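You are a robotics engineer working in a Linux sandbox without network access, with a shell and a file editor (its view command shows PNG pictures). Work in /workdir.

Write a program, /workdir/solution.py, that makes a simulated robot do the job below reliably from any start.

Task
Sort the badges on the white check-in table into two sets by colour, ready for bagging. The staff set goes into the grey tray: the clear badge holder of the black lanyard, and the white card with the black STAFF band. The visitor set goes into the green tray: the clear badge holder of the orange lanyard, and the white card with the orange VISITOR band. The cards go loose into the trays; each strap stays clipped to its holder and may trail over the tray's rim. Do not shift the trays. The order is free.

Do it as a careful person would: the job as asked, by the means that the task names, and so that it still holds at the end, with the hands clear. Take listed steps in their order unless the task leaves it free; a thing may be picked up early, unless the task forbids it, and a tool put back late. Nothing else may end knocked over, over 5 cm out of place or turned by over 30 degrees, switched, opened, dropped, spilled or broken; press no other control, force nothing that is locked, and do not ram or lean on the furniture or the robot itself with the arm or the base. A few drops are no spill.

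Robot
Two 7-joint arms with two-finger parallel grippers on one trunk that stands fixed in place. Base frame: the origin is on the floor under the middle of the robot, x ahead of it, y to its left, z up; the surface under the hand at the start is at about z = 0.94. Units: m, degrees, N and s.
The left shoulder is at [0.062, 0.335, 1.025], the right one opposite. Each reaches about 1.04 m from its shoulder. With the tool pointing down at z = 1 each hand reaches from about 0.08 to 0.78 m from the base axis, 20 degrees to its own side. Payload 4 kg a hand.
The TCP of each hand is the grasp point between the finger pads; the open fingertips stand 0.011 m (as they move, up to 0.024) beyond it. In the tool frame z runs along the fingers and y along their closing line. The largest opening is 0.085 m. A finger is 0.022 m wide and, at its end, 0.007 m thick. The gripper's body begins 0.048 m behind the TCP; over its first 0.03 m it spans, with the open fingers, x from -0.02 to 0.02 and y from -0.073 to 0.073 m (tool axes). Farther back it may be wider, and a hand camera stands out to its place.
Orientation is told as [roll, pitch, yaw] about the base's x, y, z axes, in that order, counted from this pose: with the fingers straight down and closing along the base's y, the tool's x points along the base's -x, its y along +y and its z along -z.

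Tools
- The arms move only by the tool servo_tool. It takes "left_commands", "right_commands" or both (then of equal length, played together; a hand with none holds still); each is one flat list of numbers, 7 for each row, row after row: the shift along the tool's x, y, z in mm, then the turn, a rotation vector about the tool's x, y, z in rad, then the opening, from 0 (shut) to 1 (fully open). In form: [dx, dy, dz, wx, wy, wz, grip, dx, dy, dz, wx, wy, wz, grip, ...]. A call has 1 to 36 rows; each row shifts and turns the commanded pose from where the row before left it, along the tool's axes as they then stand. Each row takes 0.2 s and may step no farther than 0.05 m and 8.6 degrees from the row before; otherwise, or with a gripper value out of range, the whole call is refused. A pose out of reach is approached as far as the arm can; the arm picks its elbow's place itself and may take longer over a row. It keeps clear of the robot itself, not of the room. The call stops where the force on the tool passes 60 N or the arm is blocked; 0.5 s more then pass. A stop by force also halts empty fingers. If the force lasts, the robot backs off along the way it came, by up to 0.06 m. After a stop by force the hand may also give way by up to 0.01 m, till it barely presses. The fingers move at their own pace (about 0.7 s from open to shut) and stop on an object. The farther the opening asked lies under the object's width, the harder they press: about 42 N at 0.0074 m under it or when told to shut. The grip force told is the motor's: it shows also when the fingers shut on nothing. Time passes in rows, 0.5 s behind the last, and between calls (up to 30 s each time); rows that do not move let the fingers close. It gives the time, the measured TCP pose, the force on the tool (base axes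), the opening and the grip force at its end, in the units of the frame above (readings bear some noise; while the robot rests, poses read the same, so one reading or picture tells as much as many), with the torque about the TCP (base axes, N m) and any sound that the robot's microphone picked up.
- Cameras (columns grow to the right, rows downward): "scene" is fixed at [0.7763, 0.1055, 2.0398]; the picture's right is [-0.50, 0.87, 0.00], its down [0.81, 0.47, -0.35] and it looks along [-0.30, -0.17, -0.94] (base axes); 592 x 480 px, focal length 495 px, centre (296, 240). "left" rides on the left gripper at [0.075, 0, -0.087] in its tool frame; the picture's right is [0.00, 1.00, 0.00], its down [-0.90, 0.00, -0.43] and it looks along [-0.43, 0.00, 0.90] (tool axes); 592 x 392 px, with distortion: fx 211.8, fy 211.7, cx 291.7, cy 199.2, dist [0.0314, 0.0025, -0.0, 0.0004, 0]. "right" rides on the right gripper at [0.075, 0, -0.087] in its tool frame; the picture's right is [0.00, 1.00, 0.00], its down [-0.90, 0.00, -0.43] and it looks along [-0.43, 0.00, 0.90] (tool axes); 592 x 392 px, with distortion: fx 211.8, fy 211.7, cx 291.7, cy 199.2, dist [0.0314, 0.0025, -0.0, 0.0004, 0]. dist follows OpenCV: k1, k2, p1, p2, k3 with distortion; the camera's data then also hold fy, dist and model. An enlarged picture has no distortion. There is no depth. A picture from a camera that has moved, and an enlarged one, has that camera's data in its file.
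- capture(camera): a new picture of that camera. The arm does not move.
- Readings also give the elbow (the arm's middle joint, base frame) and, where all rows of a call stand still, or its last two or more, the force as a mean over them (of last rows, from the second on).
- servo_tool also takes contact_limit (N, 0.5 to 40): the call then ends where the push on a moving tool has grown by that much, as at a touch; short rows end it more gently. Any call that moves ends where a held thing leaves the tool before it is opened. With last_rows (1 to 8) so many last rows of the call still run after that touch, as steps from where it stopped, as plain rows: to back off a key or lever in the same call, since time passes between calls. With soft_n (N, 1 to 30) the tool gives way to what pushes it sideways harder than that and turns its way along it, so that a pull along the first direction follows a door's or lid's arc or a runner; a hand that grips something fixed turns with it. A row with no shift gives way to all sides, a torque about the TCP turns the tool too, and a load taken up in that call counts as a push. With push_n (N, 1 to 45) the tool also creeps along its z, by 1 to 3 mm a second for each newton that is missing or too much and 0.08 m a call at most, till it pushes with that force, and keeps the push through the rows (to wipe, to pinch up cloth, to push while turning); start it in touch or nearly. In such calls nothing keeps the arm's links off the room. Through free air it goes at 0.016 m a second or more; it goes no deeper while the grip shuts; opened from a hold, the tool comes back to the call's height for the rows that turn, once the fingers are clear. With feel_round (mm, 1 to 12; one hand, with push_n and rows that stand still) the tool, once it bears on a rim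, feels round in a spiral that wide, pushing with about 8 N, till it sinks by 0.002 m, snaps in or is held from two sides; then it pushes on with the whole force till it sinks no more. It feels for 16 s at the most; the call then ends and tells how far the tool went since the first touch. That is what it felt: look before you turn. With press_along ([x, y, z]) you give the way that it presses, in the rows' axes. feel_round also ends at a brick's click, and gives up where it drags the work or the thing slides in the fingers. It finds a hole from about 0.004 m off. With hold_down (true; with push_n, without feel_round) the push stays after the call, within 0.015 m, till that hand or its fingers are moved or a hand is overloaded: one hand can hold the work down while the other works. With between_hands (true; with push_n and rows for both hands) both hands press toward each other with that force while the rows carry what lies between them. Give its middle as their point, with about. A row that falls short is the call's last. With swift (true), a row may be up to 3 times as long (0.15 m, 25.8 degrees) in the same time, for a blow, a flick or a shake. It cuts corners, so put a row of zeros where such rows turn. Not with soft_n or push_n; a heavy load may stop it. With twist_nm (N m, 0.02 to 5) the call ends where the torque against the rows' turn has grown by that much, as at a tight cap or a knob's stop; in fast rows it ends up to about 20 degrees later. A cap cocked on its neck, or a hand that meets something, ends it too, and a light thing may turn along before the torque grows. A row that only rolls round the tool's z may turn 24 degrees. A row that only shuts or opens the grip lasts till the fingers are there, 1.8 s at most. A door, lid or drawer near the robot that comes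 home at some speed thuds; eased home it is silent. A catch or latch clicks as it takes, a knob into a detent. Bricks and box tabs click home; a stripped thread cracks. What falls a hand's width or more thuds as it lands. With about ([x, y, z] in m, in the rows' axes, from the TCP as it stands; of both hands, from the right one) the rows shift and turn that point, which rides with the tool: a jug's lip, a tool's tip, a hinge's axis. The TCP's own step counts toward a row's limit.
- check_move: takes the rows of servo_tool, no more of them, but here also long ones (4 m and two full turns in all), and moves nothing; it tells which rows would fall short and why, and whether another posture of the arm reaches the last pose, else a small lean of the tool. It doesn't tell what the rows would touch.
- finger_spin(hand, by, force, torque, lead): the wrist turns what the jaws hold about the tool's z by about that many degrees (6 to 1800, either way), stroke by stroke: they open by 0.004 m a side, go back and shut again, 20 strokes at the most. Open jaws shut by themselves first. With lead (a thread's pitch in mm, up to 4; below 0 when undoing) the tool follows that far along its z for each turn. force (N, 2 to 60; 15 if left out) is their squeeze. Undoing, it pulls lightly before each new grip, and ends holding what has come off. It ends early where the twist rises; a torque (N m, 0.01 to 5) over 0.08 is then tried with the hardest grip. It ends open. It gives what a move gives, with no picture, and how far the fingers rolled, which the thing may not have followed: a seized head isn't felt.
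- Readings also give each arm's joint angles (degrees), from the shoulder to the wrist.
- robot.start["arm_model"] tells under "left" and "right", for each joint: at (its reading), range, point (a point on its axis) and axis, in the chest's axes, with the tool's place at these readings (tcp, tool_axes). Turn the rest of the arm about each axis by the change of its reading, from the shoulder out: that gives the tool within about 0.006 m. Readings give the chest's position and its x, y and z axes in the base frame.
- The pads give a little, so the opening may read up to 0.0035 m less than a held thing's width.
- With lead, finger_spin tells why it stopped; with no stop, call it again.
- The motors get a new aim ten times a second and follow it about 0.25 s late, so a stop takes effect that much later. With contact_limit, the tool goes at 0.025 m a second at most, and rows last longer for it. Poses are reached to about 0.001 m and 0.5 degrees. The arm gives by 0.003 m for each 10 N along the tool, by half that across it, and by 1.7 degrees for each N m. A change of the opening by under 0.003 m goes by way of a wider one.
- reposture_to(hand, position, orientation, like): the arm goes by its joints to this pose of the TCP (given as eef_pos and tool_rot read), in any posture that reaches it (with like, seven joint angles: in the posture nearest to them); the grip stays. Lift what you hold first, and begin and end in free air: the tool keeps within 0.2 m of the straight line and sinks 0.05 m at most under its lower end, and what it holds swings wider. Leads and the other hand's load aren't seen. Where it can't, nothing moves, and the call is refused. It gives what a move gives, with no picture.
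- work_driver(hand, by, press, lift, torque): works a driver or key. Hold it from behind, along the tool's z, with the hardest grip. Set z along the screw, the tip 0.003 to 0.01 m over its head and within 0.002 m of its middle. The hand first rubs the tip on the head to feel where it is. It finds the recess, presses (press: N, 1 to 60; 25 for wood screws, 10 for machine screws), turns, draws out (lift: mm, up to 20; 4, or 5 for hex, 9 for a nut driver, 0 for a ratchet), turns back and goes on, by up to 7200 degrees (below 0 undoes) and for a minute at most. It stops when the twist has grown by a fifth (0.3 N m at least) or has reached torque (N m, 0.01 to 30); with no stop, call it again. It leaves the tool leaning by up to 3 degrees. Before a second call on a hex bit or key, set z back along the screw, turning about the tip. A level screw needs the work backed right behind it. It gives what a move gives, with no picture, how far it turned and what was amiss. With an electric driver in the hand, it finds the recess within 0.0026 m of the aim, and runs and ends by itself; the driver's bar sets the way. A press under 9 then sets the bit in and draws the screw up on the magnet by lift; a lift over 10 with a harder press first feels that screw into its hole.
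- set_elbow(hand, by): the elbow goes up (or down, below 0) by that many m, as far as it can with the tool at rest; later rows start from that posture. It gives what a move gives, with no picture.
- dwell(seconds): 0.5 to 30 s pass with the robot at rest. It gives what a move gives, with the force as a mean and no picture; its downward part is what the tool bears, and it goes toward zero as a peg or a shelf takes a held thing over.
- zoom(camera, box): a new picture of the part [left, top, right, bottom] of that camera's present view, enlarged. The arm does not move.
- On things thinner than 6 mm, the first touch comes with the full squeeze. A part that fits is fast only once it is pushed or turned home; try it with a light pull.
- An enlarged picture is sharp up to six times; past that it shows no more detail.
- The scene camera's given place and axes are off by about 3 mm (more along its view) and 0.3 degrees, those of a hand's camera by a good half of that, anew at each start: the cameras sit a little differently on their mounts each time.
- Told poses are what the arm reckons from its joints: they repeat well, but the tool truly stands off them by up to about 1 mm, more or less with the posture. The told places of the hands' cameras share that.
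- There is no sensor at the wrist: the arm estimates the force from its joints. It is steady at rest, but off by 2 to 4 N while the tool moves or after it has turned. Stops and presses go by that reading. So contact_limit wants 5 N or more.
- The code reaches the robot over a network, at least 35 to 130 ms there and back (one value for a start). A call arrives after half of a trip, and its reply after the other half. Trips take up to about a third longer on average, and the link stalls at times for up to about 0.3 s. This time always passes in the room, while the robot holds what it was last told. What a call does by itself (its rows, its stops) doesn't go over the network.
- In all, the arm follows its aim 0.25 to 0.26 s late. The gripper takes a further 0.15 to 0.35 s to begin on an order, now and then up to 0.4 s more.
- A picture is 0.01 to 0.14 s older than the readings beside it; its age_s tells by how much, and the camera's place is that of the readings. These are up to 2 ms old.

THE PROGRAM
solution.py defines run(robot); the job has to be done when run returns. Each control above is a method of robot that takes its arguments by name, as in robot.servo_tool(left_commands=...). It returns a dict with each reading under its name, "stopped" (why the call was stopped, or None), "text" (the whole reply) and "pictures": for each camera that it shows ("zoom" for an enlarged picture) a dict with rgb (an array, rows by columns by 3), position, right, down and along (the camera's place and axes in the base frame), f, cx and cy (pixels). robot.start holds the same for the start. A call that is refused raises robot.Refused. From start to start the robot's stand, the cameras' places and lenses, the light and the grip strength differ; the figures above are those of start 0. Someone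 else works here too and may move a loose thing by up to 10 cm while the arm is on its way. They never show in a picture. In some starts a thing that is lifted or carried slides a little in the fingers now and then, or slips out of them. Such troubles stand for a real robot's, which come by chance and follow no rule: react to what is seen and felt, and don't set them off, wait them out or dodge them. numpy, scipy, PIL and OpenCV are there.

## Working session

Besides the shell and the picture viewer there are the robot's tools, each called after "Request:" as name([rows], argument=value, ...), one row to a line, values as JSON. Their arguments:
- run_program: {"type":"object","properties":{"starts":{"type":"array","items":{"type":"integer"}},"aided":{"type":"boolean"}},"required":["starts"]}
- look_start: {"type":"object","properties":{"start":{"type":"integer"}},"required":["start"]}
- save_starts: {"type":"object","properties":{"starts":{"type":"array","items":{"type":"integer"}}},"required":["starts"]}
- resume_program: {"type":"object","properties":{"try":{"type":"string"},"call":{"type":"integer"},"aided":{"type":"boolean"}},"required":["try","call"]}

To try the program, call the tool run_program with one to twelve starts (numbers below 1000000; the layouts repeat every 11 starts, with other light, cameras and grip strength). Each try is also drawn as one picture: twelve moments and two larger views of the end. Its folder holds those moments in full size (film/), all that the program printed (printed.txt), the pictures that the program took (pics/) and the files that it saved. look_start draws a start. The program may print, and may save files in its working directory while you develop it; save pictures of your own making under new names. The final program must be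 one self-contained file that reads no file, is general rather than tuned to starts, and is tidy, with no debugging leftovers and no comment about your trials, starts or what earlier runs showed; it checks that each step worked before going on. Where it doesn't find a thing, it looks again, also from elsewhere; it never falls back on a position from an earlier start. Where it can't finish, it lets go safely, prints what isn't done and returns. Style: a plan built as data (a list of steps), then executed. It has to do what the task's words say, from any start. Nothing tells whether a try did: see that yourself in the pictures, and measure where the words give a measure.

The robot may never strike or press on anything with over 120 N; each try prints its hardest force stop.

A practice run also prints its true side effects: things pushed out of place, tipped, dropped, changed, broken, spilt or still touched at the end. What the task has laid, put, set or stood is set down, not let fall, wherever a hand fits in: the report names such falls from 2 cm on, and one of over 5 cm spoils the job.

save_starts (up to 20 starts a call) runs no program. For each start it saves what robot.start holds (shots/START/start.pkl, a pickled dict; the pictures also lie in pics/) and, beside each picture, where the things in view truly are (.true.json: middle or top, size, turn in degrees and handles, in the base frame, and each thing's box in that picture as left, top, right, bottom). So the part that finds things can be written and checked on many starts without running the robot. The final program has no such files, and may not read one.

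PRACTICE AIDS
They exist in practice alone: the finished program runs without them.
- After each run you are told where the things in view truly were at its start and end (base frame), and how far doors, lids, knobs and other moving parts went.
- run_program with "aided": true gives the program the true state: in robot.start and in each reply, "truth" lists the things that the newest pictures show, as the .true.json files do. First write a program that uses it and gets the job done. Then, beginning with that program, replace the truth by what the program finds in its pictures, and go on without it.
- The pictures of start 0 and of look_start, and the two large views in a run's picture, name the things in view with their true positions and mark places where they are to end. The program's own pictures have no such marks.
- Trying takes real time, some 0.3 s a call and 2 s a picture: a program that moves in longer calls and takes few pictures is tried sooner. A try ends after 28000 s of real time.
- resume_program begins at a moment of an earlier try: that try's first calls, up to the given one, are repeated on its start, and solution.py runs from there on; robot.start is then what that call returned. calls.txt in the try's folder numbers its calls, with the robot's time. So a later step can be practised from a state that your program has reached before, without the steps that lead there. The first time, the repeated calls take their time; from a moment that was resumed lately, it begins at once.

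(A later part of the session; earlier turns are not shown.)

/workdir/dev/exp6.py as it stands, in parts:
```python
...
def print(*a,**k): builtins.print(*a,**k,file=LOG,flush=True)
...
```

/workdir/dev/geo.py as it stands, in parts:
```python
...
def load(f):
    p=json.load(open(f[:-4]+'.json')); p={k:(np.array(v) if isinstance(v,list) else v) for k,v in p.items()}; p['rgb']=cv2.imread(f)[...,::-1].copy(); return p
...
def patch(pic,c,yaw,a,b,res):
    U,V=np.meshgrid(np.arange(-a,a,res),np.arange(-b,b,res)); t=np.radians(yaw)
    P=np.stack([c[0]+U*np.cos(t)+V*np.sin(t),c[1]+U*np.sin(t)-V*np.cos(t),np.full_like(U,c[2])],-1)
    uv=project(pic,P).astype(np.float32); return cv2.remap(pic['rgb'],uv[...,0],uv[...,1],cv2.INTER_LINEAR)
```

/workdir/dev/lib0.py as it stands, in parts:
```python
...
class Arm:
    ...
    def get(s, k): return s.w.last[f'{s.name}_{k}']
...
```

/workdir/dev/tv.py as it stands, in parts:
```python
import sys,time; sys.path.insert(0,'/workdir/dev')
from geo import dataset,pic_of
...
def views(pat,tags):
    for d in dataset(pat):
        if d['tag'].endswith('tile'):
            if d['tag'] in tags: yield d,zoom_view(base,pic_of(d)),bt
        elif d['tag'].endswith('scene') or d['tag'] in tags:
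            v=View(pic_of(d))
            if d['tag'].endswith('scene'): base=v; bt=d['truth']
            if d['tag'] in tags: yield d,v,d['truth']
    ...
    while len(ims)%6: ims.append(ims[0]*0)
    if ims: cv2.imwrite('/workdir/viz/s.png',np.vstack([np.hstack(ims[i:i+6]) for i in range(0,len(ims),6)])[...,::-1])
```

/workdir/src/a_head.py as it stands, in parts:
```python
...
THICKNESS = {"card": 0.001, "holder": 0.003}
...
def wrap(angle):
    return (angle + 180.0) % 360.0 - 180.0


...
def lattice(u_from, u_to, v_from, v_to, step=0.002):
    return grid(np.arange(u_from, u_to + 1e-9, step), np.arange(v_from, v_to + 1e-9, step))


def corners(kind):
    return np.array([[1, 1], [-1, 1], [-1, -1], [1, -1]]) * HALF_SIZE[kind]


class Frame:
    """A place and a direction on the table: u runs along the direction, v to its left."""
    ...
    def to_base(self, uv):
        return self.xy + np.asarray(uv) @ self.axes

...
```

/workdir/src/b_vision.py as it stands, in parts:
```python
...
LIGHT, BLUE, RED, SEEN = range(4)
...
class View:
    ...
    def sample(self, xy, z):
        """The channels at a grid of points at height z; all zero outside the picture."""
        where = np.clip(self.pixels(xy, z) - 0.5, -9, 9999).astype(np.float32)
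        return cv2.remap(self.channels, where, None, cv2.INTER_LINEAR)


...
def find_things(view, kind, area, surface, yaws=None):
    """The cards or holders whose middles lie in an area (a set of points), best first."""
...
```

```bash
cd /workdir && cat > dev/th.py <<'E'
import sys; sys.path.insert(0,'/workdir/dev')
from tv import *
import tv
from geo import patch
res={};ims=[]
for d,v,tr in views(sys.argv[1],sys.argv[2:]):
    T=[t for t in tr if 'card' in t['name'] or 'holder' in t['name']]
    if 'tile' not in d['tag']: T=sorted(T,key=lambda t:np.linalg.norm(np.array(t['centre'])-v.eye+0.03*np.array([*v.picture['down']])*-1))[:1]
    for t in T:
        kind='card' if 'card' in t['name'] else 'holder'; c=np.array(t['centre'])
        if 'tile' in d['tag'] and (c[0]<0.6 or v.sample(Frame(c[:2],t['yaw']).to_base(corners(kind)*1.5)[None],0.94)[...,SEEN].min()<0.99): continue
        F=find_things(v,kind,lattice(-.02,.02,-.02,.02,.02)+c[:2],c[2]-THICKNESS[kind]/2,t['yaw']+np.array([-4,3.5,176,183.5]))
        f=F[0] if F else None
        e=(np.linalg.norm(f.frame.xy-c[:2])*1000,abs(wrap(f.frame.yaw-t['yaw'])),f.score,f.scale,f.orangeness) if f else None
        if f: res.setdefault((d['tag'],t['name'][:4]),[]).append(e)
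        if not f or f.score<0.72 or e[1]>3:
            print(d['id'],d['tag'],t['name'],t['tilt'],e and np.round(e,2),f and np.round(tv.DBG.get(f.frame,[]),2))
            im=patch(v.picture,c,t['yaw'],0.1,0.08,0.001).copy(); cv2.putText(im,d['id'][9:],(3,12),0,0.4,(255,255,0)); ims.append(im)
for k,e in res.items(): print(k,len(e),np.round(np.min(e,0),2),np.round(np.max(e,0),2))
ims=ims[:24]
while len(ims)%6: ims.append(ims[0]*0)
if ims: cv2.imwrite('/workdir/viz/s.png',np.vstack([np.hstack(ims[i:i+6]) for i in range(0,len(ims),6)])[...,::-1])
E
export OMP_NUM_THREADS=1; time python3 dev/th.py 'runs/009*/data.pkl' after:tile hover low lift over placed
```

```text
009_start10:10 low access card 0 [1.64 0.02 0.69 0.98 0.39] []
009_start10:11 lift access card 0 [1.42 0.07 0.69 0.97 0.4 ] []
009_start10:21 low access card 0 None None
009_start10:22 lift access card 0 None None
009_start10:23 over access card 0 [ 6.05  0.53  0.67  0.99 -0.2 ] []
009_start10:32 low long black lanyard's badge holder 0 None None
009_start11:10 low access card 0 [1.53 0.12 0.64 1.02 0.37] []
009_start11:51 after:tile access card 0 [3.94 1.12 0.67 1.01 0.36] []
009_start4:10 low access card 0 None None
009_start4:11 lift access card 0 None None
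009_start4:21 low access card 0 None None
009_start4:22 lift access card 0 None None
009_start4:32 low long black lanyard's badge holder 0 [ 5.44  0.2   0.65  0.94 -0.39] [0.7  0.21]
009_start4:43 low orange lanyard's badge holder 0 [ 3.51  0.27  0.72  0.94 -0.35] [0.8 0.4]
009_start4:45 over orange lanyard's badge holder 0 [ 1.77  0.17  0.71  0.96 -0.51] [0.9  0.31]
009_start5:10 low access card 0 [1.81 0.07 0.66 0.98 0.44] []
009_start5:11 lift access card 0 [1.69 0.03 0.66 0.98 0.43] []
009_start5:21 low access card 0 None None
009_start5:22 lift access card 0 [17.21  0.35  0.65  0.99 -0.19] []
009_start5:32 low long black lanyard's badge holder 0 None None
009_start5:43 low orange lanyard's badge holder 0 [ 2.13  0.21  0.55  0.97 -0.46] [0.85 0.33]
009_start5:44 lift orange lanyard's badge holder 1 [ 1.18  0.14  0.68  0.99 -0.34] [0.95 0.23]
009_start6:10 low access card 0 [1.24 0.09 0.66 1.01 0.44] []
009_start6:11 lift access card 0 [1.18 0.1  0.65 1.01 0.43] []
009_start6:31 low access card 0 [ 0.39  0.25  0.69  1.   -0.2 ] []
009_start6:32 lift access card 0 [ 1.06  0.03  0.71  0.99 -0.21] []
009_start6:65 placed long black lanyard's badge holder 20 None None
009_start6:70 after:tile access card 0 [ 4.23  0.56  0.7   0.97 -0.21] []
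009_start6:76 placed orange lanyard's badge holder 20 [ 5.08  0.35  0.62  1.02 -0.17] [0.65 0.24]
009_start6:81 after:tile orange lanyard's badge holder 20 [5.06 6.92 0.66 1.02 0.82] [0.65 0.2 ]
009_start6:81 after:tile access card 0 [ 4.41  0.41  0.67  0.99 -0.21] []
009_start7:10 low access card 0 [0.54 0.08 0.66 0.99 0.44] []
009_start7:11 lift access card 0 [1.7  0.52 0.69 1.01 0.43] []
009_start7:19 low access card 0 [1.03 0.49 0.66 0.99 0.42] []
009_start7:20 lift access card 0 [0.52 0.35 0.69 0.99 0.42] []
009_start7:30 low access card 0 [ 1.23  0.13  0.57  0.98 -0.21] []
009_start7:31 lift access card 0 None None
009_start7:41 low long black lanyard's badge holder 0 [ 2.91  0.05  0.63  0.94 -0.4 ] [0.8  0.15]
009_start8:10 low access card 0 [1.3  0.07 0.66 1.   0.45] []
009_start8:11 lift access card 0 [1.51 0.1  0.65 1.   0.43] []
009_start8:17 after:tile access card 0 [6.04 0.25 0.7  1.01 0.42] []
009_start8:21 low access card 0 [ 2.74  0.11  0.6   1.   -0.22] []
009_start8:22 lift access card 0 None None
009_start8:28 after:tile access card 0 [6.06 0.29 0.7  1.01 0.42] []
009_start8:39 after:tile access card 0 [6.04 0.08 0.7  1.   0.42] []
009_start8:43 low orange lanyard's badge holder 0 None None
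009_start8:44 lift orange lanyard's badge holder 0 None None
009_start8:50 after:tile access card 0 [5.77 1.95 0.61 1.   0.39] []
009_start9:10 low access card 0 [2.03 0.12 0.66 1.01 0.44] []
009_start9:31 lift access card 0 [ 0.99  0.41  0.6   0.99 -0.21] []
009_start9:37 after:tile access card 0 [5.02 0.44 0.7  1.01 0.4 ] []
009_start9:48 after:tile access card 0 [5.03 0.36 0.7  1.01 0.4 ] []
009_start9:52 low orange lanyard's badge holder 0 [ 1.71  0.17  0.56  1.02 -0.32] [0.95 0.22]
009_start9:53 lift orange lanyard's badge holder 1 None None
('hover', 'acce') 19 [ 0.32  0.    0.96  0.97 -0.22] [3.35 0.53 1.   1.01 0.41]
('low', 'acce') 15 [ 0.38  0.02  0.57  0.98 -0.22] [3.23 0.49 0.76 1.02 0.45]
('lift', 'acce') 14 [ 0.5   0.03  0.6   0.97 -0.21] [17.21  0.53  0.88  1.02  0.43]
('over', 'acce') 18 [ 0.74  0.    0.67  0.97 -0.22] [6.05 0.53 1.   1.05 0.5 ]
('placed', 'acce') 16 [ 0.44  0.01  0.97  0.98 -0.22] [3.54 0.39 1.   1.03 0.41]
('after:tile', 'acce') 44 [ 2.18  0.    0.61  0.97 -0.22] [13.95  1.95  1.    1.03  0.42]
('hover', 'long') 10 [ 1.3   0.04  0.73  0.98 -0.94] [ 3.89  0.25  0.96  1.01 -0.81]
('lift', 'long') 10 [ 0.66  0.02  0.75  0.96 -0.61] [ 4.82  0.83  1.    1.03 -0.31]
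('over', 'long') 9 [ 0.07  0.04  0.8   0.95 -0.79] [ 4.59  0.39  1.    1.02 -0.42]
('placed', 'long') 7 [ 0.55  0.01  0.8   0.98 -0.81] [ 3.93  0.37  0.92  1.02 -0.66]
('after:tile', 'long') 12 [ 1.49  0.11  0.92  1.   -0.83] [14.35  0.45  0.98  1.01 -0.22]
('hover', 'oran') 8 [0.14 0.17 0.99 0.98 0.39] [1.57 0.64 1.   1.02 0.62]
('low', 'oran') 7 [ 0.32  0.11  0.55  0.94 -0.52] [ 3.51  0.38  1.    1.02 -0.18]
('lift', 'oran') 6 [ 0.5   0.03  0.68  0.96 -0.53] [ 2.77  0.34  1.    1.04 -0.24]
('over', 'oran') 8 [ 1.49  0.17  0.71  0.96 -0.79] [ 3.09  0.53  1.    1.04 -0.51]
('placed', 'oran') 8 [ 0.87  0.02  0.62  0.98 -0.17] [5.08 0.35 0.93 1.03 0.28]
('after:tile', 'oran') 3 [3.58 0.3  0.66 1.01 0.51] [5.95 6.92 1.   1.02 0.82]
('low', 'long') 8 [ 1.07  0.03  0.63  0.94 -0.53] [ 5.44  0.2   1.    1.01 -0.31]
real	0m38.632s
user	0m30.024s
sys	0m0.324s
```

View /workdir/viz/s.png

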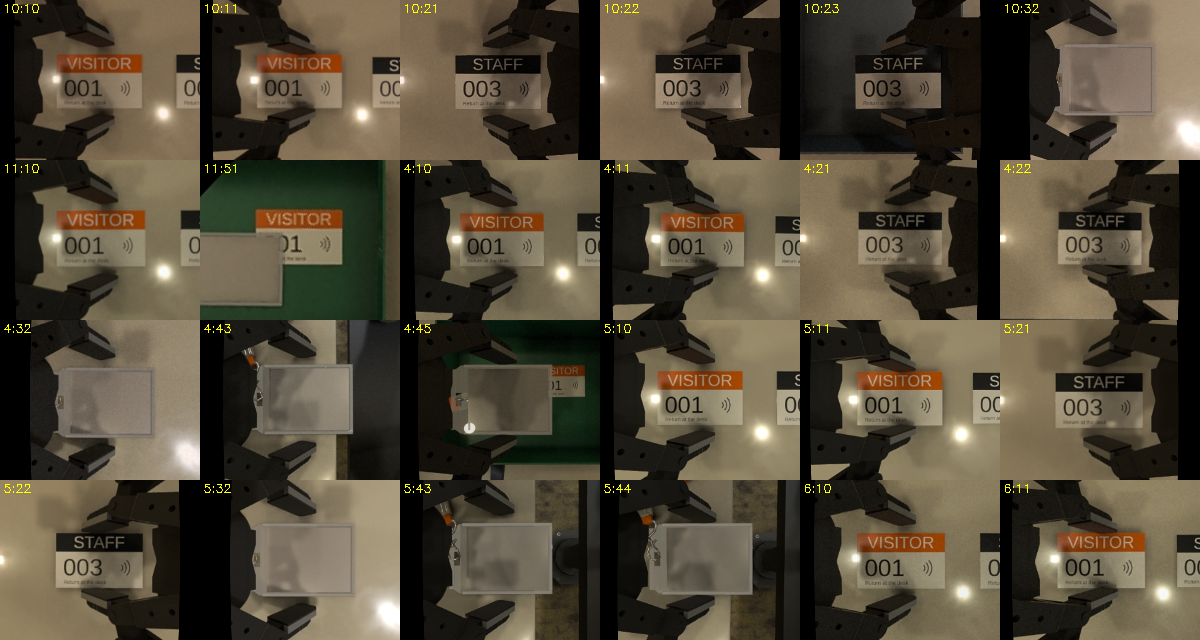

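```bash
cd /workdir && python3 - <<'E'
import pickle
s=pickle.load(open('shots/0/start.pkl','rb'))
m=s['arm_model']['left']
print(m if not isinstance(m,dict) else {k:(v if k!='joints' else [(j['range'],j['point']) for j in v]) for k,v in m.items()})
print(s.keys())
E
grep -A2 "== orange" runs/009_start{5,8,9}/log.txt | cut -c1-150; grep -h "^over" runs/009_start5/log.txt | cut -c1-130; head -12 runs/009_start5/calls.txt | cut -c1-150
```

```text
{'at': [21.17, 1.53, -9.27, 80.25, 0.25, 98.24, 149.58], 'range': [[-175.0, 175.0], [-126.0, 126.0], [-175.0, 175.0], [2.0, 145.0], [-175.0, 175.0], [-117.0, 117.0], [-175.0, 175.0]], 'point': [[0.06, 0.33, -0.1284], [0.0619, 0.335, 0.0], [0.0695, 0.3389, 0.2103], [0.0715, 0.3314, 0.4206], [0.2462, 0.2215, 0.4505], [0.3365, 0.1683, 0.4657], [0.3364, 0.1682, 0.2983]], 'axis': [[0.0, 0.0, -1.0], [0.3612, 0.9325, 0.0], [0.0249, -0.0096, 0.9996], [0.5066, 0.8622, -0.0043], [0.8536, -0.5008, 0.1433], [0.506, 0.8625, 0.0], [-0.0001, 0.0001, -1.0]], 'slides': [False, False, False, False, False, False, False], 'tcp': [0.3364, 0.1682, 0.1562], 'tool_axes': [[-1.0, -0.0003, 0.0001], [-0.0003, 1.0, 0.0001], [-0.0001, 0.0001, -1.0]]}
dict_keys(['stopped', 'text', 'time', 'left_eef_pos', 'left_tool_rot', 'left_contact_force', 'left_moment', 'left_width', 'left_gripper_force', 'left_joint angles', 'left_elbow', 'right_eef_pos', 'right_tool_rot', 'right_contact_force', 'right_moment', 'right_width', 'right_gripper_force', 'right_joint angles', 'right_elbow', 'chest position', 'chest axes', 'pictures', 'arm_model'])
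runs/009_start5/log.txt:== orange lanyard's 0
runs/009_start5/log.txt-hover t123.0 p[0.3304 0.0202 1.0298] F[-7.0, 0.9, -0.4] w0.0853 g0.1 q[ 16  34 -38  75   1  93 128] 
runs/009_start5/log.txt-touch t126.6 p[0.3325 0.0193 0.9546] F[-0.5, -0.6, 0.6] w0.0853 g0.0 q[ 16  38 -37  83   3  81 129] stopped in row 9 (left han
--
runs/009_start8/log.txt:== orange lanyard's 0
runs/009_start8/log.txt-hover t128.7 p[0.3301 0.0196 1.0282] F[2.0, 1.6, -5.0] w0.0852 g0.0 q[ 16  34 -38  75   0  93 128] 
runs/009_start8/log.txt-touch t132.7 p[0.3318 0.0196 0.9544] F[-0.5, 2.2, -0.8] w0.0852 g0.6 q[ 16  38 -37  83   3  81 129] stopped in row 9 (left han
--
runs/009_start9/log.txt:== orange lanyard's 0
runs/009_start9/log.txt-hover t150.2 p[0.3305 0.0204 1.0297] F[3.0, 0.4, -1.8] w0.0853 g0.1 q[ 17  34 -37  76   0  93 128] 
runs/009_start9/log.txt-touch t154.1 p[0.3325 0.0197 0.9545] F[0.4, 0.8, -0.2] w0.0853 g0.0 q[ 17  38 -36  84   2  81 130] stopped in row 9 (left hand
over t39.6 p[0.8214 0.2402 1.0234] F[0.9, -2.5, -0.4] w0.0527 g2.0 q[  7  50  -4  38   7  67 -10]  (array([0.821, 0.24 , 1.   ]), 
over t71.0 p[ 0.8388 -0.0697  1.0241] F[-2.1, 0.5, -0.9] w0.0527 g2.5 q[ 24  58   6  26   7  67 -23]  (array([ 0.84 , -0.07 ,  1.0
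over t102.5 p[ 0.871  -0.1582  1.0484] F[-2.4, 3.2, -2.3] w0.0719 g12.0 q[ 15  60  -1  15   9  74 -15]  (array([ 0.871, -0.158,  1
over t141.7 p[0.7535 0.2098 1.0488] F[6.3, -2.3, 0.7] w0.0719 g12.1 q[ 16  39   8  56  -1  62 -10]  (array([0.752, 0.209, 1.031]),
1 8.2 s reposture_to
2 15.9 s reposture_to
3 19.2 s servo_tool
4 19.3 s capture
5 19.4 s zoom
6 19.4 s zoom
7 19.5 s zoom
8 19.6 s zoom
9 24.9 s servo_tool
10 25.0 s capture
11 25.1 s zoom
12 26.2 s servo_tool
```

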